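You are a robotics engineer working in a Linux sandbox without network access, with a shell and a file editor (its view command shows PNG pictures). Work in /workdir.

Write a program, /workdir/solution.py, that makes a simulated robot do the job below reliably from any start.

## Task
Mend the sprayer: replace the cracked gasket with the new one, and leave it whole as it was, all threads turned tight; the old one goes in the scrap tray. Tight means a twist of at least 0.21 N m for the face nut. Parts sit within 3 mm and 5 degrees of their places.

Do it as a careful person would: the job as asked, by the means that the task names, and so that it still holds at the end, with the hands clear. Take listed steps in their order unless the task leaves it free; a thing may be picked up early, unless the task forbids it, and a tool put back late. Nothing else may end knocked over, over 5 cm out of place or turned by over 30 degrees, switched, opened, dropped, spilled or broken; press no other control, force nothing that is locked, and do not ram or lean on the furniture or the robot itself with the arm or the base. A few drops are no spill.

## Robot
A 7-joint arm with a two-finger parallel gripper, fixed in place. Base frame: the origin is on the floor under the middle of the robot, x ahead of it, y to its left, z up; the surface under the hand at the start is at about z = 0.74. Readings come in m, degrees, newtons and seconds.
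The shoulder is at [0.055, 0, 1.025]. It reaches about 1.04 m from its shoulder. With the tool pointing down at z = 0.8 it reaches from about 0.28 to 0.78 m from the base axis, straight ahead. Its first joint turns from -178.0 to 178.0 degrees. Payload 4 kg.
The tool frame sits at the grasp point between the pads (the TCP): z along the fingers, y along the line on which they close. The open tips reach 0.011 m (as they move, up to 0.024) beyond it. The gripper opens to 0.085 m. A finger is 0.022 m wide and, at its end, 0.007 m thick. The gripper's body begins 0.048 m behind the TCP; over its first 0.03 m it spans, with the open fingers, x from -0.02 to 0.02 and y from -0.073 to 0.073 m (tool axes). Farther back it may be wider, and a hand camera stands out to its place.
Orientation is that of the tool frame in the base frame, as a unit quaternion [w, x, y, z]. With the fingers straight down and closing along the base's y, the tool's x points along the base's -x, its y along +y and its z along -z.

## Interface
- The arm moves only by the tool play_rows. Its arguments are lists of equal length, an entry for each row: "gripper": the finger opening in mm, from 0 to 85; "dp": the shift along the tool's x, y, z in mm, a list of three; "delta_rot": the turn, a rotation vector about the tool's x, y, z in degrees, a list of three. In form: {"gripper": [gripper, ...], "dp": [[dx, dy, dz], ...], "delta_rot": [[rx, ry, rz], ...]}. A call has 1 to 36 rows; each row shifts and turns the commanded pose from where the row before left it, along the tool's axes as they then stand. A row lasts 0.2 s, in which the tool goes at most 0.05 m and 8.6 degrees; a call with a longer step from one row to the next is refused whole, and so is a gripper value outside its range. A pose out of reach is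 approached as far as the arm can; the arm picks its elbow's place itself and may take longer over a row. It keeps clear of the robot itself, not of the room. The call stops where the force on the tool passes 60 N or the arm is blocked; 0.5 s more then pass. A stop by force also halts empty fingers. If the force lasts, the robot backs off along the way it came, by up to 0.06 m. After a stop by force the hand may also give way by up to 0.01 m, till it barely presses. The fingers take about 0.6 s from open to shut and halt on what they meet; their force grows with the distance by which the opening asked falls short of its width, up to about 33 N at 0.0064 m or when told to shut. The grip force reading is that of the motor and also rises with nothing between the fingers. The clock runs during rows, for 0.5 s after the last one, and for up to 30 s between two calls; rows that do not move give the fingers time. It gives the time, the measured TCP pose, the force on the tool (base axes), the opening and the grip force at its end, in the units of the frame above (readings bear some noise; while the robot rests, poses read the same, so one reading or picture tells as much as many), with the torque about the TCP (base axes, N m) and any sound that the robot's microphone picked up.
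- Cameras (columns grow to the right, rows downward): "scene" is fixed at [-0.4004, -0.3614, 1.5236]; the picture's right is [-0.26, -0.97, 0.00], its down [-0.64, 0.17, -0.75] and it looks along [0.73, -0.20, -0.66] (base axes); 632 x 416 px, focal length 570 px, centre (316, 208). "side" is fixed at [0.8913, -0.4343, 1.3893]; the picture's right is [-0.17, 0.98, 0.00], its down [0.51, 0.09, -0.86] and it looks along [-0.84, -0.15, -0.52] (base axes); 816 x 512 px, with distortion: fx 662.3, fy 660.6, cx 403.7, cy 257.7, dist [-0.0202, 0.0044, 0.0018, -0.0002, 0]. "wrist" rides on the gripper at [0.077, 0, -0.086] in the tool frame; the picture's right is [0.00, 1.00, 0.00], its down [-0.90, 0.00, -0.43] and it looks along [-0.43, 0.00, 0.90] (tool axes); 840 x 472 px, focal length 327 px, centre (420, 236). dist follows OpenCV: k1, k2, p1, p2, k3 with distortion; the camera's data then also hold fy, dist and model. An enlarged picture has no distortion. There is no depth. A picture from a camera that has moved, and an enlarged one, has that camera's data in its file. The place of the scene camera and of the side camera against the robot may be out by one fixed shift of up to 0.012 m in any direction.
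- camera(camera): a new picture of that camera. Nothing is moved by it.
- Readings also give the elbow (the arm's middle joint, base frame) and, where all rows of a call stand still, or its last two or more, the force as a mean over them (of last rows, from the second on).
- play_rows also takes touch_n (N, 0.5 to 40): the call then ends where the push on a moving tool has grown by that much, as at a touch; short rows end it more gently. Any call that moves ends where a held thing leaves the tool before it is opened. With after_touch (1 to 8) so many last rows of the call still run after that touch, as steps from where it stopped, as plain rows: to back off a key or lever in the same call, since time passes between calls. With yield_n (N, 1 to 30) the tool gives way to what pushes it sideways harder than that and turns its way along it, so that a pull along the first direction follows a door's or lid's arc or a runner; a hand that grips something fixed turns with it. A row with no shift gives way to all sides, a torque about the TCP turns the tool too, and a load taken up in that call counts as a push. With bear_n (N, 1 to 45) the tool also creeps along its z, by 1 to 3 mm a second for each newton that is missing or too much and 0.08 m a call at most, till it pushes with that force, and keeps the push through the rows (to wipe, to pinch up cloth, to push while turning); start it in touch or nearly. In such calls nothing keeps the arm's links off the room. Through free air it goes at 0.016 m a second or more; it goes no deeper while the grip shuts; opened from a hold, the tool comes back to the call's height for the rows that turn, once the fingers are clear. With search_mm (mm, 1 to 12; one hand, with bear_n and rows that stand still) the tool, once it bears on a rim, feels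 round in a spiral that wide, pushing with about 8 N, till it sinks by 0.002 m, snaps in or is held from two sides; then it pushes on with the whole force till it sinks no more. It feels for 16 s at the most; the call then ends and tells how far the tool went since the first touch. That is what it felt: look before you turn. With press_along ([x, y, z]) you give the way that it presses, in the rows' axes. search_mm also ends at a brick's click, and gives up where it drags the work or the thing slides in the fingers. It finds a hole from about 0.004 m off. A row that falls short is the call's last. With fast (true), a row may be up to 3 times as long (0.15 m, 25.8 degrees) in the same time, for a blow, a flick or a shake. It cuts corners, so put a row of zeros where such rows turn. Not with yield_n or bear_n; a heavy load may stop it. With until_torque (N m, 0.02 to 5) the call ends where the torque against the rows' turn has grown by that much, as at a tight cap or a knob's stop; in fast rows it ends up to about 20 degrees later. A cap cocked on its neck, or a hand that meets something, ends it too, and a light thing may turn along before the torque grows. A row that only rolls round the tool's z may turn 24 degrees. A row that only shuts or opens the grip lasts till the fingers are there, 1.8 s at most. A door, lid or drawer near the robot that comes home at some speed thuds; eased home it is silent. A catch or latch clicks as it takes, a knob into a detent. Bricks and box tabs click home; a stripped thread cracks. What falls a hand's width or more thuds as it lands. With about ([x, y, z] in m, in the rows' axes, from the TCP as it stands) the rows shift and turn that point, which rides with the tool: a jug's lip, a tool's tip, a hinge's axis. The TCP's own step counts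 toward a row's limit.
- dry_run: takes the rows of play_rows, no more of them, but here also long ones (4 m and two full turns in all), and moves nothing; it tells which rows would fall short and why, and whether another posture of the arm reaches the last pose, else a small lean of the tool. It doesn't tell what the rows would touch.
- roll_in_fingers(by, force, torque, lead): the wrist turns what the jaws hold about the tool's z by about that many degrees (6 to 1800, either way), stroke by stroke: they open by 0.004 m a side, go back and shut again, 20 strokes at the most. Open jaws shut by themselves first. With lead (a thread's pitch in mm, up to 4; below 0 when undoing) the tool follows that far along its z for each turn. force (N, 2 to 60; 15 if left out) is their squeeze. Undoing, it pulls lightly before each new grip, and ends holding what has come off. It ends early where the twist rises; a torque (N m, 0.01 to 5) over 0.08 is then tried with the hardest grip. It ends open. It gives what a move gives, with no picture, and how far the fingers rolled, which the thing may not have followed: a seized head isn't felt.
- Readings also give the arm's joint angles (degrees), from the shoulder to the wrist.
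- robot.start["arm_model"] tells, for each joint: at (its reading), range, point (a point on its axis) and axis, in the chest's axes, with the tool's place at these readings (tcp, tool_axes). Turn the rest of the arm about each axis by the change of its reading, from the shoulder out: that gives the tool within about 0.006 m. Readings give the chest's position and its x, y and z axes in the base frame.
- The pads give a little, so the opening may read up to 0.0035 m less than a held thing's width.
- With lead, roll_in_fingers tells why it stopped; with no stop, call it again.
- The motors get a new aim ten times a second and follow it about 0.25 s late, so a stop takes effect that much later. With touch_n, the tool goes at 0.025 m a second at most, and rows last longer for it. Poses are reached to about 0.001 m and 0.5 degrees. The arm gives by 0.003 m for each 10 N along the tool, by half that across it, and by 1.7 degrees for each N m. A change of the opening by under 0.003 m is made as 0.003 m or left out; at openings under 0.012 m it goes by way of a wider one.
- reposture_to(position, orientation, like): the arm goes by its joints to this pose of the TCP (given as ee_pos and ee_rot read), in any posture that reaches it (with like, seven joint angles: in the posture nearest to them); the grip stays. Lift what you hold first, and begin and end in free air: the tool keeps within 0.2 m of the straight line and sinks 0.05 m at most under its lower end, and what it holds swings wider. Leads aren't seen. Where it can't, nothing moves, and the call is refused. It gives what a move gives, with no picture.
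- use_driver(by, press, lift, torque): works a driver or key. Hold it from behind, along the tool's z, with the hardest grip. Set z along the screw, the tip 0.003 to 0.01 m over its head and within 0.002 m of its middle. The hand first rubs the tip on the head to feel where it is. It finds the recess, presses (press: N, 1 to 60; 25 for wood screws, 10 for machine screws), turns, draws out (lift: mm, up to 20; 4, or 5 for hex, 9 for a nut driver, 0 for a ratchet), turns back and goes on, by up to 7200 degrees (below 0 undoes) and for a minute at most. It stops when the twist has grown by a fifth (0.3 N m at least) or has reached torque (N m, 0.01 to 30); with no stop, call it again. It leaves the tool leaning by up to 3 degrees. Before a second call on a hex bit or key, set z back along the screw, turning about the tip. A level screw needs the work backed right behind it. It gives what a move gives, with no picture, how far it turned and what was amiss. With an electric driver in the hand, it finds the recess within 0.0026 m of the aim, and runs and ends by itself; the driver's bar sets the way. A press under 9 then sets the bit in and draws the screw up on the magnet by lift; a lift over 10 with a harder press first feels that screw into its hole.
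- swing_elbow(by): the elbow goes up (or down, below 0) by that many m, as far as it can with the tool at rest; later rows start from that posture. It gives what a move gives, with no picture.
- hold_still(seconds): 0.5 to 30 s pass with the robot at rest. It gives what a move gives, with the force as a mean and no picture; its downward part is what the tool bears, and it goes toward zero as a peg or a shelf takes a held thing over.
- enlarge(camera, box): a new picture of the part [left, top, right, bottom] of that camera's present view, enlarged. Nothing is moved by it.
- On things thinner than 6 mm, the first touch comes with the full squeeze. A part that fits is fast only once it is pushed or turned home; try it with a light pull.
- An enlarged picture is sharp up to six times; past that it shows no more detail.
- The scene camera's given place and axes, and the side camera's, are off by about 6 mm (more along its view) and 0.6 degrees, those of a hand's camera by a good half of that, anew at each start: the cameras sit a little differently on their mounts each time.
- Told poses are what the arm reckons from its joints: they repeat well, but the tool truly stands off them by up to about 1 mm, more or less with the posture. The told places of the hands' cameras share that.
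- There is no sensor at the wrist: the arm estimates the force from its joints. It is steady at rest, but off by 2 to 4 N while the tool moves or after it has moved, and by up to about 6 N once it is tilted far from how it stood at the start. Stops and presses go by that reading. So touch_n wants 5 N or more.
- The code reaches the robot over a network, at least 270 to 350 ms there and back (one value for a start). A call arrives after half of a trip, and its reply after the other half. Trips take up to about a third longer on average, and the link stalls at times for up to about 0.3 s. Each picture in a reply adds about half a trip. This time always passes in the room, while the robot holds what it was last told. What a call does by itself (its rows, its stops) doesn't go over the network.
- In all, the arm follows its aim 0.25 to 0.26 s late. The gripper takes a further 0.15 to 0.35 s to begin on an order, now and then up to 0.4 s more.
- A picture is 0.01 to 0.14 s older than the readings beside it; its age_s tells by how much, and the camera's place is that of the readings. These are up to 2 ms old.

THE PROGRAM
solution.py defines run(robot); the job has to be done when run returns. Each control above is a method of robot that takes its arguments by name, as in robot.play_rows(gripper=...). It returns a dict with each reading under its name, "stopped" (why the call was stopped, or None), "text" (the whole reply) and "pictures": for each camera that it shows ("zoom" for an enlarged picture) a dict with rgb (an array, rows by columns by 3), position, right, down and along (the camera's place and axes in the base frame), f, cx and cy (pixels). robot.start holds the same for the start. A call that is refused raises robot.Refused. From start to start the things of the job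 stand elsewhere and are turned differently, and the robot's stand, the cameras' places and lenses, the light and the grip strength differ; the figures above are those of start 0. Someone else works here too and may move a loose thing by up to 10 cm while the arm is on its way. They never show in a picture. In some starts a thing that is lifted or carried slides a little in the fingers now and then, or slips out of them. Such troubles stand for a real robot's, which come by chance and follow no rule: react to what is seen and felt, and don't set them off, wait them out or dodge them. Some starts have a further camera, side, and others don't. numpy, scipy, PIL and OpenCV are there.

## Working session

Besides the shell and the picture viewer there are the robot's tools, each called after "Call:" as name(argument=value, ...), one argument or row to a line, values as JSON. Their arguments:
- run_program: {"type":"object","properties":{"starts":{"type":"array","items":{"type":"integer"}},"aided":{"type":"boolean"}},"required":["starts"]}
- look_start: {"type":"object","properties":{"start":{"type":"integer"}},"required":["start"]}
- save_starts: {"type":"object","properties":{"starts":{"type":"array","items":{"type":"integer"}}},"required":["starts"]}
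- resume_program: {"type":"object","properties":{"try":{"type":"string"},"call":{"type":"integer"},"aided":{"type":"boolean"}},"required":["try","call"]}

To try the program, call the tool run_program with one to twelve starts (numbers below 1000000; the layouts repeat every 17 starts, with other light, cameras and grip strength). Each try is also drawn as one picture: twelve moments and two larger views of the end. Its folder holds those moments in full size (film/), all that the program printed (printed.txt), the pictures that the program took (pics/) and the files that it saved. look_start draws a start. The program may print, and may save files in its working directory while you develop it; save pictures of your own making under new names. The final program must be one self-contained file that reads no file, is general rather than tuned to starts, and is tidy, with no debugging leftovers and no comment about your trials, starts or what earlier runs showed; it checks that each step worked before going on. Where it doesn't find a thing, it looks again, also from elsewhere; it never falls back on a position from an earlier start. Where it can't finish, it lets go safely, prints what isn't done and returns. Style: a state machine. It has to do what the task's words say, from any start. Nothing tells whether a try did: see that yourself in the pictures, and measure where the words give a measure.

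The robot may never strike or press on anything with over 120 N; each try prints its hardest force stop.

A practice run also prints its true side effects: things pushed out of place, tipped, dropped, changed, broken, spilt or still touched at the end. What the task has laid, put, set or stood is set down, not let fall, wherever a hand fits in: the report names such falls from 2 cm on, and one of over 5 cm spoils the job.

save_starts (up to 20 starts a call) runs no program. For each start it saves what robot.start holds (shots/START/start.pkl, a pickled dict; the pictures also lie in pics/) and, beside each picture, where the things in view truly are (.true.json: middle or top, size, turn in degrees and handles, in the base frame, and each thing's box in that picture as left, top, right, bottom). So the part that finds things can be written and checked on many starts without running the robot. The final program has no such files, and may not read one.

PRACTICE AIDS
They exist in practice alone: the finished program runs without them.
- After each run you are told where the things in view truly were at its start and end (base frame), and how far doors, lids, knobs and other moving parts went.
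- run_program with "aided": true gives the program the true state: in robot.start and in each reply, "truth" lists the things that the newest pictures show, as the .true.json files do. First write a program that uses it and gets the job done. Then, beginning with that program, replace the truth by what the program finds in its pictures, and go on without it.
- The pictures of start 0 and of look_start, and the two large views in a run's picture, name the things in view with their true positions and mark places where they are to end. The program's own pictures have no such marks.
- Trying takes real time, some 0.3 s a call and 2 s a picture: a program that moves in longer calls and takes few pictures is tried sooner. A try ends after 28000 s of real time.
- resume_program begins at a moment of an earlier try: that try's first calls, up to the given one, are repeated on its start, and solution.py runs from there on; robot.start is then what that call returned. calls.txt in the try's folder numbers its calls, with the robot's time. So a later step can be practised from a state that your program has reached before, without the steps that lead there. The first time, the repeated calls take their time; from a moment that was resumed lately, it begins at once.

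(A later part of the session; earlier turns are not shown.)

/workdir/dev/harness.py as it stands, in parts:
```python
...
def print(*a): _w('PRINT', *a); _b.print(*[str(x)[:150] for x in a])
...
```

```bash
cd /workdir; cat dev/p5_job.py dev/harness.py
```

```text
# ---------------------------------------------------------------------------------------------
# The job
# ---------------------------------------------------------------------------------------------


class State(Enum):
    SURVEY = auto()
    CALIBRATE = auto()
    NEXT = auto()
    FIND = auto()
    UNSCREW = auto()
    PICK = auto()
    CARRY = auto()
    PARK = auto()
    SCRAP = auto()
    FIT = auto()
    SCREW = auto()
    TIGHTEN = auto()
    INSPECT = auto()
    RECOVER = auto()
    END = auto()


MAX_VISITS = 12     # of one state for one part


def grip_position(part, pose, axes):
    """Where the TCP goes so that the shut fingertips end just short of the part's underside."""
    spare = 0.0015 + 0.5 * (part.thick - part.side) + 0.011 * abs(axes[:, 0] @ pose.axis)
    tips = pose.centre + pose.axis * (spare - part.thick / 2)
    return tips - axes[:, 2] * finger_reach(2 * part.radius)


class Job:
    """The state machine: each state is a method that returns the next state."""

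    def __init__(self, robot):
        self.robot = robot
        self.hand = Hand(robot)
        self.eye = Eye(robot, self.hand)
        self.bench = Bench()
        self.stack = list(WORN)     # what sits on the stem, from below
        self.poses = {}             # where each part was seen last
        self.part = None            # the part in work
        self.calibrated = self.scrapped = self.tight = self.inspected = False
        self.blocked = []           # poses on the way to which the hand met something
        self.visits = Counter()

    def run(self):
        state = State.SURVEY
        while state is not State.END and self.visits[state, self.part] < MAX_VISITS:
            self.visits[state, self.part] += 1
            try:
                state = getattr(self, state.name.lower())()
            except (Mishap, self.robot.Refused) as trouble:
                print(f"{state.name}: {trouble}")
                state = State.RECOVER
        self.withdraw()
        self.report()

    # ----- moving about

    @property
    def safe_z(self):
        """A height of the TCP at which the fingers and their load pass over the stem."""
        return self.bench.tip + 0.042

    def go(self, position, axes=None):
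        axes = pointing_down(heading(position)) if axes is None else axes
        self.hand.travel(position, axes, self.safe_z)

    def go_over(self, point):
        self.go(at_height(point, self.safe_z))

    def rise(self):
        self.hand.move(at_height(self.hand.position, max(self.safe_z, self.hand.position[2])))

    def look_out(self, direction):
        """Take up a high, outward-looking stand in this direction."""
        position = at_height(SHOULDER + 0.5 * level(direction), self.bench.z + 0.36)
        axes = leaning_out(position, pointing_down(direction), 30)
        while abs(wrap(direction - heading(self.hand.position))) > 70:
            self.look_out(heading(self.hand.position) + np.copysign(60, wrap(direction - heading(self.hand.position))))
        self.go(position, axes)

    def look_round(self):
        """Take an overview, and bring the map of the bench and the tray's place up to date."""
        view = self.eye.overview()
        self.bench.update(view)
        self.bench.tray = find_tray(view, self.bench.z) or self.bench.tray
        return view

    def overviews(self, point):
        """Overviews from over a point, then from ever farther stands round the sprayer."""
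        self.go_over(point)
        yield self.look_round()
        direction = heading(self.bench.stem)
        for distance, turn in ((0.64, 0), (0.6, 22), (0.6, -22), (0.45, 0)):
            self.go(at_height(SHOULDER + distance * level(direction + turn), self.bench.z + 0.3))
            yield self.look_round()
        for turn in (0, -20, 30):
            self.look_out(direction + turn)
            yield self.look_round()

    def clearest(self, part, centre, options):
        """Of these (cost, position, axes) for a hand at the part, the one with the most room."""
        heights = self.bench.heights(part, centre)
        opening = 2 * part.radius + FINGER_ROOM
        outline = hand_points(opening, finger_reach(2 * part.radius))

        def cost(option):
            bias, position, axes = option
            points = position + outline @ axes.T
            clash = np.maximum(heights[cell_of(points)] - points[:, 2], 0).sum()
            failed = sum(apart(position, there) < 0.02 and abs(axes[:, 1] @ across) > 0.93
                         for there, across in self.blocked)
            return bias + 400 * clash + 30 * failed + 1000 * (not reachable(position, axes))

        return min(options, key=cost)[1:]

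    def plan_grip(self, part, pose):
        def option(turn, lean):
            axes = swung(UP, pose.axis) @ pointing_down(heading(pose.centre) + turn) @ turned((0, 1, 0), lean)
            return abs(turn) / 60 + abs(lean) / 5, grip_position(part, pose, axes), axes

        if self.bench.on_stem(part, pose.centre):
            return option(0, 0)[1:]
        return self.clearest(part, pose.centre, [
            option(turn, lean) for turn in steps(150, 15) for lean in steps(40, 5)])

    def placing(self, centre, turn=0.0):
        """The hand's pose that puts its load level, as far as the arm reaches, with its middle here."""
        grip, axes = self.hand.grip, pointing_down(heading(centre) + turn)
        axes = swung(axes @ grip.axis, UP) @ axes
        axes = within_reach(centre - axes @ grip.centre, axes)
        return centre - axes @ grip.centre, axes

    def settle(self, position, axes):
        """Take out what the hand stands beside this pose, by the camera's steadier reading."""
        self.eye.close_up(self.hand.position)
        if apart(self.hand.position, position) > 0.0003:
            self.hand.move(at_height(position, self.hand.position[2]), axes)

    def descend_on(self, part, position, axes):
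        """Bring the open fingers down round the part."""
        self.hand.opening = 2 * part.radius + FINGER_ROOM
        self.go(position + 0.03 * UP, axes)
        if self.hand.move(position, axes, step=0.004, touch=8) and self.hand.position[2] > position[2] + 0.002:
            self.blocked.append((position, axes[:, 1]))
            raise Mishap(f"the fingers met something on their way to the {part.name}")
        self.settle(position, axes)

    def take_hold(self, part, pose):
        """Look at the part once more from close by, and grip it."""
        position, axes = self.plan_grip(part, pose)
        self.hand.opening = 2 * part.radius + FINGER_ROOM
        if not self.bench.on_stem(part, pose.centre):
            self.go(position + 0.05 * UP, axes)
            seen = self.eye.check(part, pose)
            if not seen:
                raise Mishap(f"the {part.name} is no longer there")
            position, pose = position + seen.centre - pose.centre, seen
        self.descend_on(part, position, axes)
        self.hand.grasp(part)
        self.hand.grip = Pose((pose.centre - position) @ axes, pose.axis @ axes)

    def lift(self):
        """Draw the load straight up, lightly; tells whether it came free."""
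        part, (centre, _) = self.hand.load, self.hand.held_pose()
        threaded = self.bench.on_stem(part, centre)
        height = max(self.bench.tip + part.thick / 2 + 0.004 - centre[2], 0.008) if threaded else 0.025
        if self.hand.move(self.hand.position + height * UP, step=0.005, touch=12):
            return False
        if part in self.stack:
            self.stack.remove(part)
        return True

    def set_down(self, floor):
        """Lay the load on this point, let go and see that it lies there."""
        part, hand = self.hand.load, self.hand
        centre = floor + UP * part.thick / 2
        position, axes = self.clearest(part, centre, [
            (abs(turn) / 60, *self.placing(centre, turn)) for turn in steps(90, 15)])
        self.go(position + 0.035 * UP, axes)
        self.eye.check_grip()
        hand.sink(hand.held_pose().centre[2] - centre[2] + 0.004)
        if hand.held_pose().centre[2] > centre[2] + 0.012:
            self.blocked.append((position, axes[:, 1]))
            raise Mishap(f"something is in the way of the {part.name}")
        self.poses[part] = Pose(at_height(hand.held_pose().centre, centre[2]), UP)
        hand.release(part)
        hand.move(hand.position + 0.05 * UP)
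        pose = self.eye.check(part, self.poses[part], 0.008)
        if not pose:
            raise Mishap(f"the {part.name} does not lie where it was put")
        self.poses[part] = pose

    # ----- judging

    @property
    def building(self):
        """Whether the part in work is the next to go on the stem."""
        return self.scrapped and self.part is MENDED[len(self.stack)]

    def seated(self, part, pose):
        off = pose.centre - self.bench.seat(part) if pose else np.ones(3)
        return np.hypot(*off[:2]) < 0.002 and abs(off[2]) < (0.001 if part is NUT else 0.0018) and pose.tilt < 3

    def see_on_stem(self, part):
        """From over the sprayer: the part's pose if it is anywhere on the stem, else None."""
        self.hand.opening = max(self.hand.opening, 0.06)
        self.go_over(self.bench.stem)
        seat = self.bench.seat(part)
        view = self.eye.close_up(seat + 0.006 * UP, 0.046)
        play, heights = part.circles[0] - 0.003, np.arange(-0.002, self.bench.tip + 0.012 - seat[2], 0.0015)
        pose = (fit_part(view, part, around(view, seat, 0.002, 0.004))
                or fit_part(view, part, seat + lattice(steps(play, 0.002), steps(play, 0.002), heights),
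                            LEANS[:19], 10, 0.002))
        return pose if pose and self.bench.on_stem(part, pose.centre) else None

    # ----- states

    def survey(self):
        """Find the sprayer with the wrist camera, looking first where the fixed cameras show blue."""
        top = self.bench.head + FACE.seat + FACE.thick
        hints = [heading(centre) for name, picture in self.robot.start["pictures"].items() if name != "wrist"
                 for centre in sightings(View(picture, wood_tint(picture["rgb"])), FACE, top, 1)]
        for direction in hints + [heading(self.hand.position) + turn for turn in (0, 35, -35, 70)]:
            self.look_out(direction)
            self.eye.wood = None
            view = self.look_round()
            for centre in sightings(view, FACE, top, 4):
                close = self.eye.close_up(centre, 0.05)
                pose = close and fit_part(close, FACE, around(close, centre, 0.01, 0.02), tilt_play=1)
                if pose and pose.tilt < 5 and abs(pose.centre[2] - centre[2]) < 0.025:
                    self.bench.stem = close.on_plane(close.project(pose.centre), centre[2])
                    for gasket in sightings(view, NEW, self.bench.z + TRAY_RIM, 1):
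                        self.poses[NEW] = Pose(gasket, UP)
                    return State.CALIBRATE
        return State.END

    def calibrate(self):
        """See the nut from six stands and feel its top: that fixes the camera's mount and the stem."""
        hand, bench, stands, seen = self.hand, self.bench, [], []
        self.eye.mount = np.zeros(6)
        for turn, height in ((-80, 0.04), (0, 0.04), (80, 0.04), (80, 0.0), (-80, 0.0), (0, 0.0)):
            self.go(at_height(bench.stem, self.safe_z + height), pointing_down(heading(bench.stem) + turn))
            view = self.eye.close_up(bench.seat(NUT))
            pose = fit_part(view, NUT, around(view, bench.seat(NUT), 0.014, 0.02), tilt_play=0.2)
            if pose:
                stands.append((view.origin, view.axes))
                seen.append(view.local(pose.centre))
        if len(seen) < 5:
            raise Mishap("the nut was not seen from all sides")
        _, bench.stem, _ = solve_mount(stands, seen, bench.seat(NUT)[2])
        hand.fingers(0.0)
        hand.move(bench.seat(NUT) + (NUT.thick / 2 + finger_reach(0.0) + 0.012) * UP)
        if not hand.sink(0.03):
            raise Mishap("the top of the nut was not felt")
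        self.eye.close_up(bench.seat(NUT))
        bench.z = hand.position[2] - finger_reach(0.0) - NUT.thick - NUT.seat - HEAD_HEIGHT
        self.rise()
        self.eye.mount, bench.stem, misfit = solve_mount(stands, seen, bench.seat(NUT)[2])
        if misfit > 2.5:
            raise Mishap("the views of the nut do not agree")
        self.poses.update({part: Pose(bench.seat(part), UP) for part in WORN})
        self.calibrated = True
        hand.fingers(WIDE_OPEN)
        self.go(at_height(bench.stem - 0.06 * level(heading(bench.stem)), bench.z + 0.3))
        self.look_round()
        return State.NEXT

    def next(self):
        """Choose the part to work on from how far the job is."""
        if OLD in self.stack:
            self.part = self.stack[-1]
        elif not self.scrapped:
            self.part = OLD
        elif len(self.stack) < len(MENDED):
            self.part = MENDED[len(self.stack)]
        else:
            return State.INSPECT if self.tight else State.TIGHTEN
        return State.FIND

    def locate(self, part):
        """Look for a part where it was last, then on the stem, then all over the bench."""
        last = self.poses.get(part)
        self.hand.opening = WIDE_OPEN
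        if last and not self.bench.on_stem(part, last.centre):
            self.go_over(last.centre)
            self.look_round()
            pose = self.eye.check(part, last, 0.01)
        else:
            pose = self.see_on_stem(part)
        if pose:
            return pose
        for view in self.overviews(last.centre if last else self.bench.stem):
            for z in (self.bench.z + part.thick + 0.008, self.bench.seat(part)[2] + part.thick / 2):
                for centre in sightings(view, part, z, 3):
                    if z < self.bench.head or apart(centre, self.bench.stem) < 0.04:
                        pose = self.eye.search(part, centre)
                        if pose:
                            return pose
        return self.see_on_stem(part)

    def find(self):
        part = self.part
        pose = self.locate(part)
        if not pose:
            print(f"FIND: the {part.name} is nowhere to be seen")
            return State.END
        self.poses[part] = pose
        if not self.bench.on_stem(part, pose.centre):
            return State.PICK
        if self.building and self.seated(part, pose):
            self.stack.append(part)
            return State.NEXT
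        if part is not NUT:
            return State.PICK
        return State.SCREW if self.building and pose.tilt < 3 else State.UNSCREW

    def unscrew(self):
        """Undo the nut until a light pull takes it off the stem."""
        hand, pose = self.hand, self.poses[NUT]
        self.take_hold(NUT, Pose(at_height(self.bench.stem, pose.centre[2]), UP))
        if pose.centre[2] - self.bench.seat(NUT)[2] > THREAD_LENGTH - PITCH:
            position = hand.position
            if self.lift():
                return State.CARRY
            hand.move(position)
        for _ in range(5):
            stopped = hand.roll(-1080, force=30, torque=1.0)
            if stopped:
                break
        if "still held" not in stopped:
            raise Mishap(f"the nut has not come off: {stopped}")
        hand.load = NUT
        if not self.lift():
            hand.release(NUT)
            raise Mishap("the nut still holds on its thread")
        return State.CARRY

    def pick(self):
        self.take_hold(self.part, self.poses[self.part])
        if not self.lift():
            self.hand.release(self.part)
            raise Mishap(f"the {self.part.name} is caught")
        return State.CARRY

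    def carry(self):
        """See that the part is in the hand, and choose where it goes."""
        if not self.eye.check_grip():
            return State.PARK
        return State.SCRAP if self.part is OLD else State.FIT if self.building else State.PARK

    def park(self):
        """Lay the part on bare wood near the sprayer."""
        gasket = self.poses[NEW].centre if NEW in self.poses and NEW not in self.stack else None
        cost = self.bench.free_places(gasket)
        for there, _ in self.blocked:
            cost[apart(CELLS, there) < 0.05] = np.inf
        if np.isinf(cost.min()):
            self.look_out(heading(self.bench.stem))
            self.look_round()
            return State.PARK
        place = at_height(CELLS.reshape(-1, 2)[cost.argmin()], self.bench.z)
        self.go_over(place)
        self.look_round()
        if np.isinf(self.bench.free_places(gasket)[cell_of(place)]):
            return State.PARK
        self.set_down(place)
        return State.NEXT

    def scrap(self):
        """Lay the cracked gasket in the middle of the tray."""
        bench = self.bench
        last, bench.tray = bench.tray, None
        for _ in self.overviews(last.centre - 0.02 * level(heading(last.centre)) if last else bench.stem):
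            if bench.tray:
                break
        if not bench.tray:
            print("SCRAP: the tray is nowhere to be seen")
            return State.END
        if apart(bench.tray.centre, self.hand.position) > 0.05:
            return State.SCRAP
        self.set_down(bench.tray.centre)
        self.look_round()
        self.scrapped = bench.tray.margin(self.poses[OLD].centre) > OLD.radius
        return State.NEXT

    def fit(self):
        """Thread the part on the stem and lower it as far as it goes."""
        part, hand, bench = self.part, self.hand, self.bench
        over = at_height(bench.stem, bench.tip + part.thick / 2 + 0.006)
        for height in (0.012, 0.0, 0.0, 0.0):
            self.go(*self.placing(over + height * UP))
            if not self.eye.check_grip() or not self.well_held():
                return State.PARK
            if height == 0 and apart(hand.held_pose().centre, over) < 0.0004:
                break
        home = bench.seat(part) + THREAD_LENGTH * UP * (part is NUT)
        if not hand.move(*self.placing(home + 0.009 * UP), step=0.002, touch=6):
            self.settle(*self.placing(home))
            hand.move(*self.placing(home - 0.003 * UP), step=0.002, touch=6)
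        if hand.held_pose().centre[2] > home[2] + 0.003:
            hand.pause(8, bear_n=8, search_mm=3, press_along=(-UP @ hand.axes).tolist())
        if hand.held_pose().centre[2] - part.thick / 2 > bench.tip - 0.002:
            raise Mishap(f"the {part.name} did not go on the stem")
        self.poses[part] = hand.held_pose()
        if part is NUT:
            return State.SCREW
        hand.release(part)
        return State.FIND

    def well_held(self):
        """Whether the load sits so that it can go on the stem; the nut must turn about the tool's axis."""
        (x, _, z), lean = self.hand.grip.centre, angle_between(self.hand.grip.axis, -UP)
        depth = finger_reach(self.hand.gap) - z
        if self.part is NUT:
            return abs(x) < 0.0008 and lean < 2.5 and 0.001 < depth < 0.007
        return abs(x) < 0.009 and lean < 15 and depth < self.part.thick / 2 + 0.002

    def screw(self):
        """Run the nut down its thread."""
        hand = self.hand
        if not hand.load:
            self.take_hold(NUT, Pose(at_height(self.bench.stem, self.poses[NUT].centre[2]), UP))
            hand.sink(0.003)
        start = hand.position[2]
        while start - hand.position[2] < THREAD_LENGTH + 0.0015 and not hand.roll(1080, force=25, torque=0.35):
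            pass
        hand.release(NUT)
        before, self.poses[NUT] = self.poses[NUT], self.see_on_stem(NUT) or self.poses[NUT]
        stuck = before.centre[2] - self.poses[NUT].centre[2] < PITCH / 2
        return State.UNSCREW if stuck and not self.seated(NUT, self.poses[NUT]) else State.FIND

    def tighten(self):
        """Turn the nut on until it stays behind and wedges the fingers apart; measure the twist there.

        The reading has friction in it, so it is averaged, and set against the open hand's both ways.
        """
        hand = self.hand
        self.take_hold(NUT, Pose(self.bench.seat(NUT), UP))
        gaps = [hand.gap]
        while len(gaps) < 50 and not (len(gaps) > 16 and gaps[-2] < min(gaps) + 0.0004 < gaps[-1]):
            hand.turn(3)
            gaps.append(hand.gap)
        loaded = np.mean([hand.turn(0) for _ in range(10)])
        hand.release(NUT)
        twist = loaded - np.mean([hand.turn(angle) for angle in (-3, 3) * 4])
        print(f"TIGHTEN: the nut bears {twist:.2f} N m")
        self.tight = twist > TIGHT + 0.05
        return State.NEXT

    def inspect(self):
        """A last look at the sprayer and into the tray."""
        if not all(self.seated(part, self.see_on_stem(part)) for part in (NUT, FACE)):
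            return State.END
        pose = self.locate(OLD)
        self.scrapped = bool(pose) and self.bench.tray.margin(pose.centre) > OLD.radius
        self.inspected = self.scrapped
        return State.END if self.scrapped else State.NEXT

    def recover(self):
        """Get the hand clear, then take the work up again from what is seen."""
        if not self.hand.load:
            self.hand.fingers(max(self.hand.gap, 2 * self.part.radius + FINGER_ROOM) if self.part else WIDE_OPEN)
        self.rise()
        if not self.calibrated:
            return State.SURVEY
        if self.hand.load:
            return State.CARRY
        return State.NEXT if len(self.stack) == len(MENDED) and self.scrapped else State.FIND

    # ----- the end

    def withdraw(self):
        """Lay down what is still held and take the open hand up and away."""
        for _ in range(3):
            try:
                if self.hand.load:
                    self.park()
                if not self.hand.load:
                    self.hand.fingers(max(self.hand.gap, 0.07))
                    self.hand.move(at_height(self.hand.position, max(self.hand.position[2], self.safe_z + 0.08)))
                    return
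            except (Mishap, self.robot.Refused) as trouble:
                print(f"END: {trouble}")

    def report(self):
        undone = [] if self.scrapped else ["the cracked gasket is not in the scrap tray"]
        undone += [f"the {part.name} is not fitted" for part in MENDED if OLD in self.stack or part not in self.stack]
        undone += [] if self.tight else ["the nut is not tightened"]
        undone += [] if self.inspected or undone else ["the last look did not show every part in its place"]
        print("Not done: " + "; ".join(undone) + "." if undone else "Done: the sprayer is mended.")


def run(robot):
    Job(robot).run()

# ======================= development harness (not part of the solution) =======================
import time as _time, traceback as _tb, builtins as _b, pickle as _pk
_log = open('log.txt', 'w'); _S = dict(clock=0, truth={}, n=0, job=None)
def _w(*a): _log.write('%7.1f ' % _S['clock'] + ' '.join(str(x) for x in a) + '\n'); _log.flush()
def print(*a): _w('PRINT', *a); _b.print(*[str(x)[:150] for x in a])
def _mm(v): return np.round(np.array(v) * 1000, 1).tolist()
class _Proxy:
    def __init__(s, r): s._r = r; s.start = r.start; s.Refused = r.Refused
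    def __getattr__(s, name):
        f = getattr(s._r, name)
        def call(**kw):
            res = f(**kw); _S['n'] += 1
            _S['clock'] = res.get('clock', _S['clock'])
            for t in res.get('truth') or []: _S['truth'][t['name']] = t
            if 'ee_pos' in res:
                opt = {k: v for k, v in kw.items() if k not in ('gripper', 'dp', 'delta_rot')}
                extra = ' / '.join(l for l in res['text'].split('\n') if not l.startswith(('clock','ee_','ft_','moment','finger_','joint','elbow','chest','mean')))
                extra = extra.replace("the force on the tool changed by as much as was asked; the commanded pose now lies on the row's line, as far along as the tool got", 'TOUCH')
                _w('   #%d' % _S['n'], name[:4], len(kw.get('dp', [])), opt or '', _mm(res['ee_pos']), 'j7', res['joint angles'][6], 'F', res['ft_force'], 'Mz', res['moment'][2], 'gap', _mm(res['finger_gap']), res['finger_force'], extra[:260])
            else:
                _w('   #%d' % _S['n'], name, kw.get('box', ''))
                for pic in res['pictures'].values():
                    j = _S['job']; d = dict(pic, rgb=cv2.imencode('.jpg', pic['rgb'], [1, 95])[1], gap=j.hand.gap, wood=j.eye.wood, mount=j.eye.mount, truth=res.get('truth'), z=j.bench.z, stem=j.bench.stem)
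                    _pk.dump(d, open('v%03d.pkl' % _S['n'], 'wb'))
            return res
        return call
_refine, _fit, _fits = refine_pose, fit_part, []
def refine_pose(*a):
    r = _refine(*a); _fits.append(r); return r
def fit_part(view, part, *a, **k):
    _fits.clear(); t0 = _time.process_time(); r = _fit(view, part, *a, **k); b = max(_fits, key=lambda f: f.edges)
    t = _S['truth'].get(part.name); j = _S['job']
    _w('      fit', part.name, 'ok' if r else 'NONE', 'e%.2f c%.2f t%.1f' % (b.edges, b.colour, b.pose.tilt), _mm(b.pose.centre),
       ('err %s tt %s' % (_mm(b.pose.centre - t['centre']), t.get('tilt'))) if t else '',
       ('tool %s' % _mm((b.pose.centre - j.hand.position) @ j.hand.axes)) if j.hand.load else '',
       ('seat %s' % _mm(b.pose.centre - j.bench.seat(part))) if j.bench.stem is not None and apart(b.pose.centre, j.bench.stem) < 0.03 else '', '%.1fs' % (_time.process_time() - t0))
    return r
_solve = solve_mount
def solve_mount(*a):
    r = _solve(*a); _w('      mount', _mm(r[0][:3]), np.degrees(r[0][3:]).round(2), _mm(r[1]), 'rms %.2f' % r[2]); return r
_move, _view = Hand.move, Eye.view
def _mv(s, position, *a, **k):
    _S['aim'] = None; r = _move(s, position, *a, **k); _S['aim'] = None if k.get('touch') else position; return r
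def _vw(s, pic):
    p = s.hand.position; r = _view(s, pic)
    if _S.get('aim') is not None: _w('      reached', _mm(s.hand.position - _S['aim']), 'reading', _mm(p - s.hand.position)); _S['aim'] = None
    return r
Hand.move, Eye.view = _mv, _vw
def _wrap(name):
    f = getattr(Job, name)
    def g(s):
        _w('STATE', name, s.part.name if s.part else ''); return f(s)
    setattr(Job, name, g)
for _s in State:
    if _s is not State.END: _wrap(_s.name.lower())
def run(robot):
    j = _S['job'] = Job(_Proxy(robot))
    try: j.run()
    except Exception: _w(_tb.format_exc()); _b.print(_tb.format_exc()[-600:])
```

```bash
cd /workdir/runs; for s in 3; do awk '/STATE screw/{f=1} f' 019_start$s/log.txt | cut -c1-220 | head -120; done
```

```text
  566.8 STATE screw face nut
  630.6    #235 roll 0 {'by': 1080, 'lead': np.float64(1.25), 'force': 25, 'torque': 0.35} [349.2, -615.6, 902.6] j7 -160.0 F [0.8, 1.2, 1.3] Mz 0.0 gap 44.9 0.0 fingers rolled: 890.0 / strokes: 6
  691.3    #236 roll 0 {'by': 1080, 'lead': np.float64(1.25), 'force': 25, 'torque': 0.35} [349.0, -615.6, 900.4] j7 -160.1 F [1.4, 1.3, -1.8] Mz 0.05 gap 42.1 0.1 fingers rolled: 720.0 / strokes: 5
  756.9    #237 roll 0 {'by': 1080, 'lead': np.float64(1.25), 'force': 25, 'torque': 0.35} [348.7, -615.1, 899.1] j7 -3.9 F [0.7, 0.9, 0.2] Mz -0.01 gap 42.1 0.0 fingers rolled: 552.0 / strokes: 6 / stopped: the twist at
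  758.3    #238 play 3  [348.7, -615.1, 899.1] j7 -3.9 F [0.9, 1.0, 0.0] Mz -0.01 gap 45.2 0.0 
  759.8    #239 play 1  [349.4, -614.9, 925.8] j7 2.4 F [0.4, 1.0, -1.3] Mz -0.05 gap 60.1 0.0 
  759.8    #240 enlarge [320, 162, 523, 366]
  759.8       reached [0.2, 0.5, 0.3] reading [0.1, 0.0, 0.2]
  759.8       fit face nut ok e0.95 c1.00 t0.2 [348.8, -615.4, 879.2] err [-1.2, -0.4, 1.2] tt 0  seat [0.2, 0.0, 0.3] 0.1s
  759.8 STATE find face nut
  761.9    #241 play 1  [349.0, -615.9, 924.5] j7 2.4 F [-0.2, 1.0, -1.7] Mz -0.04 gap 85.0 0.2 
  761.9    #242 enlarge [317, 165, 522, 369]
  761.9       reached [0.1, -0.6, -0.7] reading [-0.2, 0.1, -0.2]
  761.9       fit face nut ok e0.97 c1.00 t0.3 [348.9, -615.5, 879.0] err [-1.1, -0.5, 1.0] tt 0  seat [0.3, -0.1, 0.1] 0.1s
  761.9 STATE next face nut
  761.9 STATE tighten face nut
  764.0    #243 play 1  [349.3, -616.1, 928.6] j7 2.4 F [0.2, 1.6, -2.0] Mz -0.02 gap 46.0 0.0 
  766.5    #244 play 8 {'touch_n': 8} [348.7, -614.7, 897.8] j7 2.7 F [1.8, 0.6, 0.4] Mz 0.12 gap 46.0 0.1 
  766.5    #245 enlarge [297, 203, 544, 450]
  768.0    #246 play 1  [348.6, -614.8, 898.0] j7 2.7 F [1.8, 0.5, 0.6] Mz 0.11 gap 46.0 0.0 
  769.8    #247 play 3  [348.8, -614.7, 898.0] j7 2.5 F [1.8, 1.3, 1.0] Mz 0.04 gap 28.5 35.6 
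  771.2    #248 play 3  [348.8, -614.7, 898.0] j7 -0.1 F [1.4, 0.0, -0.1] Mz 0.09 gap 28.1 35.9 
  772.6    #249 play 3  [349.0, -614.7, 898.0] j7 -2.4 F [2.0, -0.3, -0.3] Mz 0.45 gap 27.7 35.6 
  774.0    #250 play 3  [349.0, -614.7, 898.0] j7 -4.6 F [0.9, 1.6, 0.9] Mz 0.69 gap 28.1 35.5 
  775.5    #251 play 3  [349.0, -614.8, 898.0] j7 -7.6 F [1.1, 0.4, -1.1] Mz 0.78 gap 28.5 35.3 
  776.9    #252 play 3  [349.0, -614.9, 897.9] j7 -10.4 F [0.6, 0.5, -0.3] Mz 0.6 gap 28.9 36.0 
  778.3    #253 play 3  [349.0, -615.0, 897.9] j7 -13.4 F [0.0, 1.5, 0.3] Mz 0.42 gap 29.3 36.2 
  779.7    #254 play 3  [349.1, -615.1, 897.9] j7 -16.6 F [0.3, 0.7, 0.1] Mz 0.5 gap 29.6 35.6 
  781.1    #255 play 3  [349.1, -615.2, 897.8] j7 -19.2 F [0.0, 0.8, 0.5] Mz 0.4 gap 29.6 35.7 
  782.5    #256 play 3  [349.1, -615.2, 897.8] j7 -22.3 F [0.8, 0.0, 0.4] Mz 0.45 gap 30.0 35.8 
  783.9    #257 play 3  [349.2, -615.4, 897.8] j7 -25.3 F [1.7, 1.0, 0.8] Mz 0.44 gap 30.0 35.6 
  785.4    #258 play 3  [349.2, -615.5, 897.8] j7 -28.0 F [1.7, 2.5, 0.3] Mz 0.24 gap 30.0 35.8 
  786.8    #259 play 3  [349.2, -615.5, 897.8] j7 -31.0 F [1.6, 1.3, -1.2] Mz 0.27 gap 29.6 35.7 
  788.2    #260 play 3  [349.2, -615.5, 897.8] j7 -34.1 F [2.3, -1.1, -0.4] Mz 0.08 gap 29.6 35.8 
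  789.6    #261 play 3  [349.3, -615.2, 897.8] j7 -37.1 F [1.1, 0.4, -0.6] Mz 0.09 gap 29.3 36.4 
  791.1    #262 play 3  [349.2, -615.3, 897.8] j7 -40.2 F [1.5, 0.9, 0.9] Mz 0.06 gap 28.9 35.3 
  792.5    #263 play 3  [349.2, -615.3, 897.8] j7 -43.0 F [0.4, 1.2, -0.5] Mz 0.01 gap 28.5 35.8 
  793.9    #264 play 3  [349.2, -615.3, 897.9] j7 -45.4 F [0.9, 0.8, 0.1] Mz 0.2 gap 28.1 36.0 
  795.3    #265 play 3  [349.2, -615.3, 897.9] j7 -47.5 F [1.7, 0.8, 0.0] Mz 0.51 gap 28.1 35.7 
  796.7    #266 play 3  [349.2, -615.4, 897.8] j7 -50.4 F [0.4, 1.5, 1.2] Mz 0.5 gap 28.5 36.0 
  798.1    #267 play 3  [349.2, -615.3, 897.8] j7 -53.5 F [0.1, 1.5, 1.2] Mz 0.59 gap 28.9 35.9 
  799.5    #268 play 3  [349.2, -615.4, 897.7] j7 -56.4 F [-0.3, 0.5, -0.4] Mz 0.41 gap 29.3 35.7 
  801.7    #269 play 3  [349.1, -615.4, 897.7] j7 -59.7 F [0.6, 2.2, -0.4] Mz 0.36 gap 29.6 35.7 
  803.1    #270 play 3  [348.9, -615.7, 897.8] j7 -62.4 F [0.1, 1.2, -0.2] Mz 0.32 gap 29.6 35.9 
  804.5    #271 play 3  [349.3, -615.2, 897.9] j7 -65.3 F [0.0, 2.1, 0.5] Mz 0.42 gap 30.0 35.6 
  805.9    #272 play 3  [349.1, -615.4, 898.0] j7 -68.2 F [0.5, 2.0, 0.0] Mz 0.37 gap 30.0 36.0 
  807.3    #273 play 3  [348.9, -615.6, 898.1] j7 -71.0 F [1.5, 1.3, 0.0] Mz 0.27 gap 30.0 35.2 
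  808.8    #274 play 3  [349.2, -615.3, 898.1] j7 -74.1 F [1.5, 0.8, -0.5] Mz 0.22 gap 30.0 36.4 
  810.2    #275 play 3  [349.1, -615.4, 898.3] j7 -77.0 F [0.1, 0.8, -0.8] Mz 0.2 gap 29.6 35.7 
  811.6    #276 play 3  [349.0, -615.3, 898.2] j7 -80.2 F [0.7, 0.6, -0.9] Mz 0.02 gap 29.3 35.5 
  813.0    #277 play 3  [348.8, -615.4, 898.3] j7 -83.2 F [0.1, 1.6, 0.3] Mz 0.07 gap 29.3 35.7 
  815.2    #278 play 3  [348.6, -615.5, 898.4] j7 -86.1 F [-0.4, 0.3, 0.7] Mz -0.28 gap 28.5 35.6 
  816.6    #279 play 3  [349.2, -615.2, 898.4] j7 -88.8 F [1.7, 1.3, 2.6] Mz -0.17 gap 28.1 36.2 
  818.0    #280 play 3  [349.4, -615.1, 898.3] j7 -91.0 F [0.6, -0.1, 3.3] Mz 0.26 gap 27.7 35.8 
  819.4    #281 play 3  [349.9, -615.0, 898.5] j7 -93.2 F [3.0, -2.5, 0.8] Mz 0.7 gap 28.1 35.9 
  820.9    #282 play 3  [349.3, -615.5, 898.4] j7 -96.3 F [2.0, 0.5, -1.1] Mz 0.63 gap 28.5 36.0 
  822.3    #283 play 3  [349.4, -615.5, 898.3] j7 -99.2 F [1.9, 1.5, -0.1] Mz 0.47 gap 28.9 36.4 
  823.7    #284 play 3  [349.4, -615.5, 898.3] j7 -102.3 F [1.4, -0.1, -0.8] Mz 0.48 gap 29.3 36.0 
  825.1    #285 play 3  [349.7, -615.5, 898.3] j7 -105.2 F [1.8, -0.6, -1.0] Mz 0.46 gap 29.6 35.7 
  826.6    #286 play 3  [349.1, -615.5, 898.2] j7 -108.2 F [1.6, -0.7, -1.2] Mz 0.35 gap 29.6 35.1 
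  828.0    #287 play 3  [349.2, -615.5, 898.2] j7 -111.0 F [0.3, 0.6, -1.7] Mz 0.41 gap 30.0 35.3 
  829.5    #288 play 3  [349.2, -615.5, 898.2] j7 -114.1 F [0.2, 1.3, -0.4] Mz 0.25 gap 30.0 35.9 
  830.9    #289 play 3  [349.3, -615.6, 898.2] j7 -117.1 F [-0.2, 1.8, 1.1] Mz 0.26 gap 30.0 35.5 
  832.3    #290 play 3  [349.5, -615.6, 898.2] j7 -120.2 F [0.7, 1.2, -0.1] Mz 0.12 gap 29.6 35.4 
  833.7    #291 play 3  [349.5, -615.6, 898.2] j7 -123.3 F [0.2, 1.6, -0.4] Mz 0.11 gap 29.6 35.6 
  835.1    #292 play 3  [349.4, -615.6, 898.2] j7 -126.0 F [0.0, 0.8, -0.7] Mz 0.05 gap 29.3 35.9 
  836.7    #293 play 3  [349.4, -615.6, 898.2] j7 -129.0 F [0.9, 0.2, -1.1] Mz 0.0 gap 28.9 35.6 
  838.1    #294 play 3  [349.5, -615.7, 898.2] j7 -132.0 F [1.0, 1.3, -0.4] Mz -0.17 gap 28.5 35.8 
  839.5    #295 play 3  [349.6, -615.8, 898.2] j7 -134.4 F [1.2, 0.2, 0.5] Mz 0.14 gap 28.1 35.4 
  840.9    #296 play 3  [349.3, -615.6, 898.2] j7 -136.5 F [1.0, 2.1, 1.3] Mz 0.51 gap 28.1 35.5 
  842.3    #297 play 3  [349.3, -615.6, 898.2] j7 -136.8 F [0.7, 1.8, 0.5] Mz 0.22 gap 28.1 35.9 
  843.8    #298 play 3  [349.3, -615.6, 898.2] j7 -136.9 F [0.9, 1.3, 0.5] Mz 0.31 gap 28.1 35.4 
  845.2    #299 play 3  [349.3, -615.6, 898.2] j7 -136.9 F [0.7, 1.5, 0.6] Mz 0.14 gap 28.1 35.8 
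  846.6    #300 play 3  [349.3, -615.7, 898.2] j7 -137.0 F [1.0, 2.9, 1.3] Mz 0.32 gap 28.1 35.6 
  848.0    #301 play 3  [349.3, -615.6, 898.2] j7 -137.0 F [0.9, 1.5, 0.5] Mz 0.27 gap 28.1 36.1 
  849.5    #302 play 3  [349.3, -615.6, 898.2] j7 -137.0 F [0.7, 1.4, 0.4] Mz 0.1 gap 28.1 36.2 
  850.9    #303 play 3  [349.3, -615.6, 898.2] j7 -137.0 F [1.2, 3.0, 1.4] Mz 0.35 gap 28.1 35.3 
  852.3    #304 play 3  [349.3, -615.6, 898.2] j7 -137.0 F [0.7, 1.9, 0.5] Mz 0.17 gap 28.1 35.6 
  853.7    #305 play 3  [349.3, -615.6, 898.2] j7 -137.0 F [1.0, 1.9, 0.8] Mz 0.29 gap 28.1 36.1 
  855.1    #306 play 3  [349.3, -615.6, 898.1] j7 -137.0 F [0.6, 1.0, 0.5] Mz 0.14 gap 28.1 35.7 
  856.9    #307 play 3  [349.3, -615.6, 898.1] j7 -137.5 F [0.6, 2.0, 0.5] Mz 0.04 gap 44.1 0.2 
  858.4    #308 play 3  [349.5, -615.5, 897.9] j7 -134.8 F [1.0, 1.6, 0.9] Mz 0.08 gap 44.1 0.0 
  859.8    #309 play 3  [349.4, -615.6, 898.1] j7 -137.5 F [0.6, 2.0, 0.3] Mz 0.03 gap 44.1 0.1 
  861.2    #310 play 3  [349.1, -615.1, 898.0] j7 -134.8 F [0.3, 0.9, -0.2] Mz 0.01 gap 44.1 0.1 
  862.6    #311 play 3  [348.9, -615.0, 897.7] j7 -137.6 F [0.7, 1.6, -0.5] Mz 0.05 gap 44.1 0.2 
  864.0    #312 play 3  [349.3, -614.7, 898.7] j7 -134.7 F [0.7, 2.2, -0.8] Mz 0.0 gap 44.1 0.0 
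  865.4    #313 play 3  [349.2, -615.0, 898.3] j7 -137.6 F [0.3, 0.7, 0.8] Mz 0.03 gap 44.1 0.0 
  866.9    #314 play 3  [349.6, -614.7, 897.9] j7 -135.0 F [-0.5, 0.8, -0.4] Mz -0.02 gap 44.1 0.1 
  868.3    #315 play 3  [349.4, -614.9, 898.2] j7 -137.7 F [0.2, 1.1, 0.2] Mz 0.01 gap 44.1 0.0 
  868.3 PRINT TIGHTEN: the nut bears 0.21 N m
  868.3 STATE next face nut
  868.3 STATE tighten face nut
  869.8    #316 play 1  [349.0, -615.0, 925.2] j7 -138.8 F [0.5, 0.2, -0.5] Mz 0.04 gap 47.2 0.1 
  874.4    #317 play 19  [348.6, -615.3, 929.3] j7 2.9 F [0.2, 1.8, -1.2] Mz 0.07 gap 47.2 0.0 
  876.9    #318 play 8 {'touch_n': 8} [349.0, -615.0, 897.4] j7 3.1 F [0.7, 0.1, 1.5] Mz 0.04 gap 47.2 0.0 
  876.9    #319 enlarge [297, 203, 544, 450]
  879.2    #320 play 3  [349.1, -615.3, 898.0] j7 3.0 F [0.7, 0.7, 2.3] Mz 0.07 gap 29.3 35.5 
  880.6    #321 play 3  [349.1, -615.3, 898.0] j7 0.5 F [1.3, -0.3, 0.4] Mz 0.07 gap 28.9 35.8 
  882.0    #322 play 3  [349.1, -615.4, 898.0] j7 -2.5 F [1.0, 0.2, 0.9] Mz -0.07 gap 28.5 35.7 
  883.4    #323 play 3  [349.1, -615.4, 898.1] j7 -4.9 F [0.8, 0.6, 1.0] Mz 0.19 gap 28.1 35.7 
  884.8    #324 play 3  [349.2, -615.5, 898.1] j7 -7.1 F [0.3, 0.1, 0.8] Mz 0.64 gap 28.1 35.8 
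  886.2    #325 play 3  [349.1, -615.4, 898.0] j7 -10.0 F [0.5, -1.7, 0.6] Mz 0.54 gap 28.5 35.4 
  887.6    #326 play 3  [349.1, -615.1, 898.0] j7 -13.0 F [0.1, 0.0, 0.2] Mz 0.58 gap 28.9 36.2 
  889.0    #327 play 3  [349.1, -615.1, 897.9] j7 -16.0 F [0.4, -1.0, -0.5] Mz 0.63 gap 29.3 35.5 
  890.5    #328 play 3  [349.1, -615.2, 897.9] j7 -18.7 F [1.1, 1.2, -0.2] Mz 0.34 gap 29.6 35.8 
  891.9    #329 play 3  [349.1, -615.3, 897.9] j7 -21.7 F [1.1, 1.2, 0.3] Mz 0.59 gap 29.6 35.2 
  893.3    #330 play 3  [349.1, -615.5, 897.9] j7 -24.9 F [0.6, 1.3, 1.0] Mz 0.45 gap 30.0 36.1 
  894.7    #331 play 3  [349.1, -615.6, 897.9] j7 -27.8 F [1.5, 0.4, 0.4] Mz 0.38 gap 30.0 35.5 
  896.1    #332 play 3  [349.1, -615.6, 897.8] j7 -30.5 F [-0.1, 0.6, 0.1] Mz 0.27 gap 30.0 35.7 
  897.5    #333 play 3  [349.1, -615.6, 897.8] j7 -33.5 F [0.8, 0.1, 0.0] Mz 0.26 gap 29.6 36.1 
  899.0    #334 play 3  [349.2, -615.2, 897.8] j7 -36.6 F [1.9, 0.2, -0.5] Mz 0.21 gap 29.6 35.9 
  900.4    #335 play 3  [349.2, -615.3, 897.9] j7 -39.4 F [0.4, 0.1, -0.4] Mz 0.1 gap 29.3 35.7 
  901.8    #336 play 3  [349.2, -615.3, 897.9] j7 -42.3 F [0.3, 0.6, -0.2] Mz -0.03 gap 28.9 35.9 
  903.2    #337 play 3  [349.1, -615.4, 897.9] j7 -45.6 F [1.4, 0.1, -0.3] Mz -0.11 gap 28.5 35.8 
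  904.6    #338 play 3  [349.0, -615.6, 897.9] j7 -48.2 F [1.5, -0.5, -0.2] Mz 0.01 gap 28.1 35.7 
  906.1    #339 play 3  [349.2, -615.2, 897.9] j7 -50.3 F [-0.5, -0.7, -0.1] Mz 0.46 gap 27.7 36.3 
  907.5    #340 play 3  [349.4, -615.1, 897.9] j7 -52.9 F [-0.7, 0.4, -0.2] Mz 0.6 gap 28.1 36.5 
  908.9    #341 play 3  [349.4, -615.0, 897.8] j7 -55.9 F [0.2, 1.1, 0.0] Mz 0.57 gap 28.5 35.8 
  910.3    #342 play 3  [349.4, -615.2, 897.8] j7 -58.9 F [0.8, 1.8, 1.9] Mz 0.49 gap 28.9 36.0 
  911.7    #343 play 3  [349.4, -615.2, 897.7] j7 -62.0 F [0.9, 1.1, 1.8] Mz 0.5 gap 29.3 36.0 
```

```bash
cd /workdir/runs; cat > /tmp/tg.py <<'E'
import re,sys,glob,numpy as np
for d in sorted(glob.glob('019_start*')):
    L=open(d+'/log.txt').read().split('STATE ')
    k=0
    for b in L:
        if not b.startswith('tighten'): continue
        k+=1
        if k>2: break
        r=[(float(m[0]),float(m[1]),float(m[2]),float(m[3])) for m in re.findall(r'play 3  \[.*?\] j7 (\S+) F \[.*?\] Mz (\S+) gap (\S+) (\S+)',b)]
        r=np.array(r); h=r[r[:,3]>10]; f=r[r[:,3]<10]
        sw=h[1:-10]
        print(d,'grip',h[:,3].mean().round(1),'n',len(sw),'peak4 %.2f'%np.convolve(sw[:,1],np.ones(4)/4,'valid').max(),'rest %.2f'%h[-10:,1].mean(),'free cw %.2f ccw %.2f'%(f[-8:][1::2,1].mean(),f[-8:][0::2,1].mean()))
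        print('   ',' '.join('%.0f/%.0f'%(100*a[1],10*a[2]-270) for a in sw[:34]))
E
python /tmp/tg.py; grep -h "roll" 019_start[1-8]/log.txt | grep "stopped" | sed 's/.*fingers rolled/rolled/' | cut -c1-200
```

```text
019_start1 grip 37.8 n 29 peak4 0.49 rest 0.33 free cw -0.05 ccw -0.07
    55/22 51/27 51/27 39/30 24/30 4/30 -8/27 -8/22 -10/22 -17/19 -19/11 22/5 47/11 50/14 41/19 40/22 44/27 48/27 32/30 29/30 11/30 8/27 5/27 0/22 -7/19 -17/14 14/11 46/5 57/11
019_start2 grip 39.8 n 29 peak4 0.54 rest 0.41 free cw -0.25 ccw -0.22
    60/24 39/24 30/31 29/31 15/31 -4/24 -10/24 -5/21 -8/18 -24/15 11/12 48/5 66/12 48/18 50/18 53/21 41/24 37/24 25/31 16/31 7/31 1/24 4/24 1/21 -20/18 -18/15 9/12 47/5 73/12
019_start3 grip 35.7 n 49 peak4 0.63 rest 0.23 free cw 0.03 ccw 0.02
    9/11 45/7 69/11 78/15 60/19 42/23 50/26 40/26 45/30 44/30 24/30 27/26 8/26 9/23 6/19 1/15 20/11 51/11 50/15 59/19 41/23 36/26 32/26 42/30 37/30 27/30 22/30 20/26 2/23 7/23 -28/15 -17/11 26/7 70/11
019_start3 grip 35.8 n 49 peak4 0.61 rest -0.11 free cw 0.02 ccw -0.00
    7/19 -7/15 19/11 64/11 54/15 58/19 63/23 34/26 59/26 45/30 38/30 27/30 26/26 21/26 10/23 -3/19 -11/15 1/11 46/7 60/11 57/15 49/19 50/23 62/26 34/26 33/30 30/30 24/30 21/26 4/26 4/23 3/19 -17/15 23/7
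019_start4 grip 34.8 n 49 peak4 0.55 rest -0.06 free cw 0.08 ccw 0.09
    -4/14 -3/9 41/5 63/9 66/14 45/18 47/23 43/27 23/27 27/29 31/29 28/29 22/27 15/27 3/23 4/18 -9/14 23/9 53/9 52/14 53/18 47/23 50/27 46/27 50/29 33/29 36/29 31/29 28/27 20/27 12/23 3/14 -17/9 32/5
019_start4 grip 32.7 n 49 peak4 0.55 rest -0.16 free cw 0.04 ccw 0.01
    9/23 4/18 -6/14 22/9 55/9 60/14 57/18 49/23 41/27 35/27 31/29 29/29 21/29 16/27 16/27 11/23 11/18 11/14 3/9 54/5 61/9 48/18 43/23 46/23 44/27 37/29 27/29 35/29 32/29 17/27 14/27 9/23 -3/18 -13/9
019_start5 grip 39.7 n 19 peak4 0.66 rest 0.35 free cw -0.04 ccw -0.03
    -22/10 41/6 84/10 79/14 52/18 47/23 46/25 43/25 20/30 24/30 14/30 12/25 7/25 11/23 -16/18 -21/14 5/10 42/6 66/14
019_start6 grip 39.7 n 28 peak4 0.61 rest 0.36 free cw -0.01 ccw -0.07
    50/25 56/25 35/31 28/31 13/31 20/25 -5/25 -10/22 -13/18 -22/14 12/11 61/11 72/14 62/18 50/22 48/25 46/25 37/31 33/31 33/31 24/31 0/25 -6/22 -9/22 -21/14 -22/11 33/5 70/11
019_start7 grip 35.9 n 17 peak4 0.71 rest 0.57 free cw 0.10 ccw 0.14
    83/14 64/17 67/23 64/26 46/26 50/29 41/29 23/29 26/26 12/26 12/23 19/17 1/14 35/11 87/11 88/14 75/17
019_start8 grip 41.8 n 26 peak4 0.81 rest 0.38 free cw 0.10 ccw 0.09
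    51/31 48/31 38/24 17/24 10/21 3/18 -4/15 40/12 70/12 97/15 85/15 72/18 64/21 56/24 59/24 48/31 53/31 51/31 28/24 3/24 14/21 2/18 -16/15 3/12 53/5 71/12
rolled: -710.0 / strokes: 5 / stopped: it has come off its thread and is still held
rolled: 540.0 / strokes: 6 / stopped: the twist at the wrist rose to the torque asked for
rolled: -720.0 / strokes: 5 / stopped: it has come off its thread and is still held
rolled: 509.0 / strokes: 5 / stopped: the twist at the wrist rose to the torque asked for
rolled: -720.0 / strokes: 5 / stopped: it has come off its thread and is still held
rolled: 552.0 / strokes: 6 / stopped: the twist at the wrist rose to the torque asked for
rolled: 552.0 / strokes: 6 / stopped: the twist at the wrist rose to the torque asked for
rolled: -180.0 / strokes: 2 / stopped: it has come off its thread and is still held
rolled: 553.0 / strokes: 6 / stopped: the twist at the wrist rose to the torque asked for
rolled: 515.0 / strokes: 5 / stopped: the twist at the wrist rose to the torque asked for
rolled: 509.0 / strokes: 5 / stopped: the twist at the wrist rose to the torque asked for
rolled: -180.0 / strokes: 2 / stopped: it has come off its thread and is still held
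rolled: 508.0 / strokes: 5 / stopped: the twist at the wrist rose to the torque asked for
```

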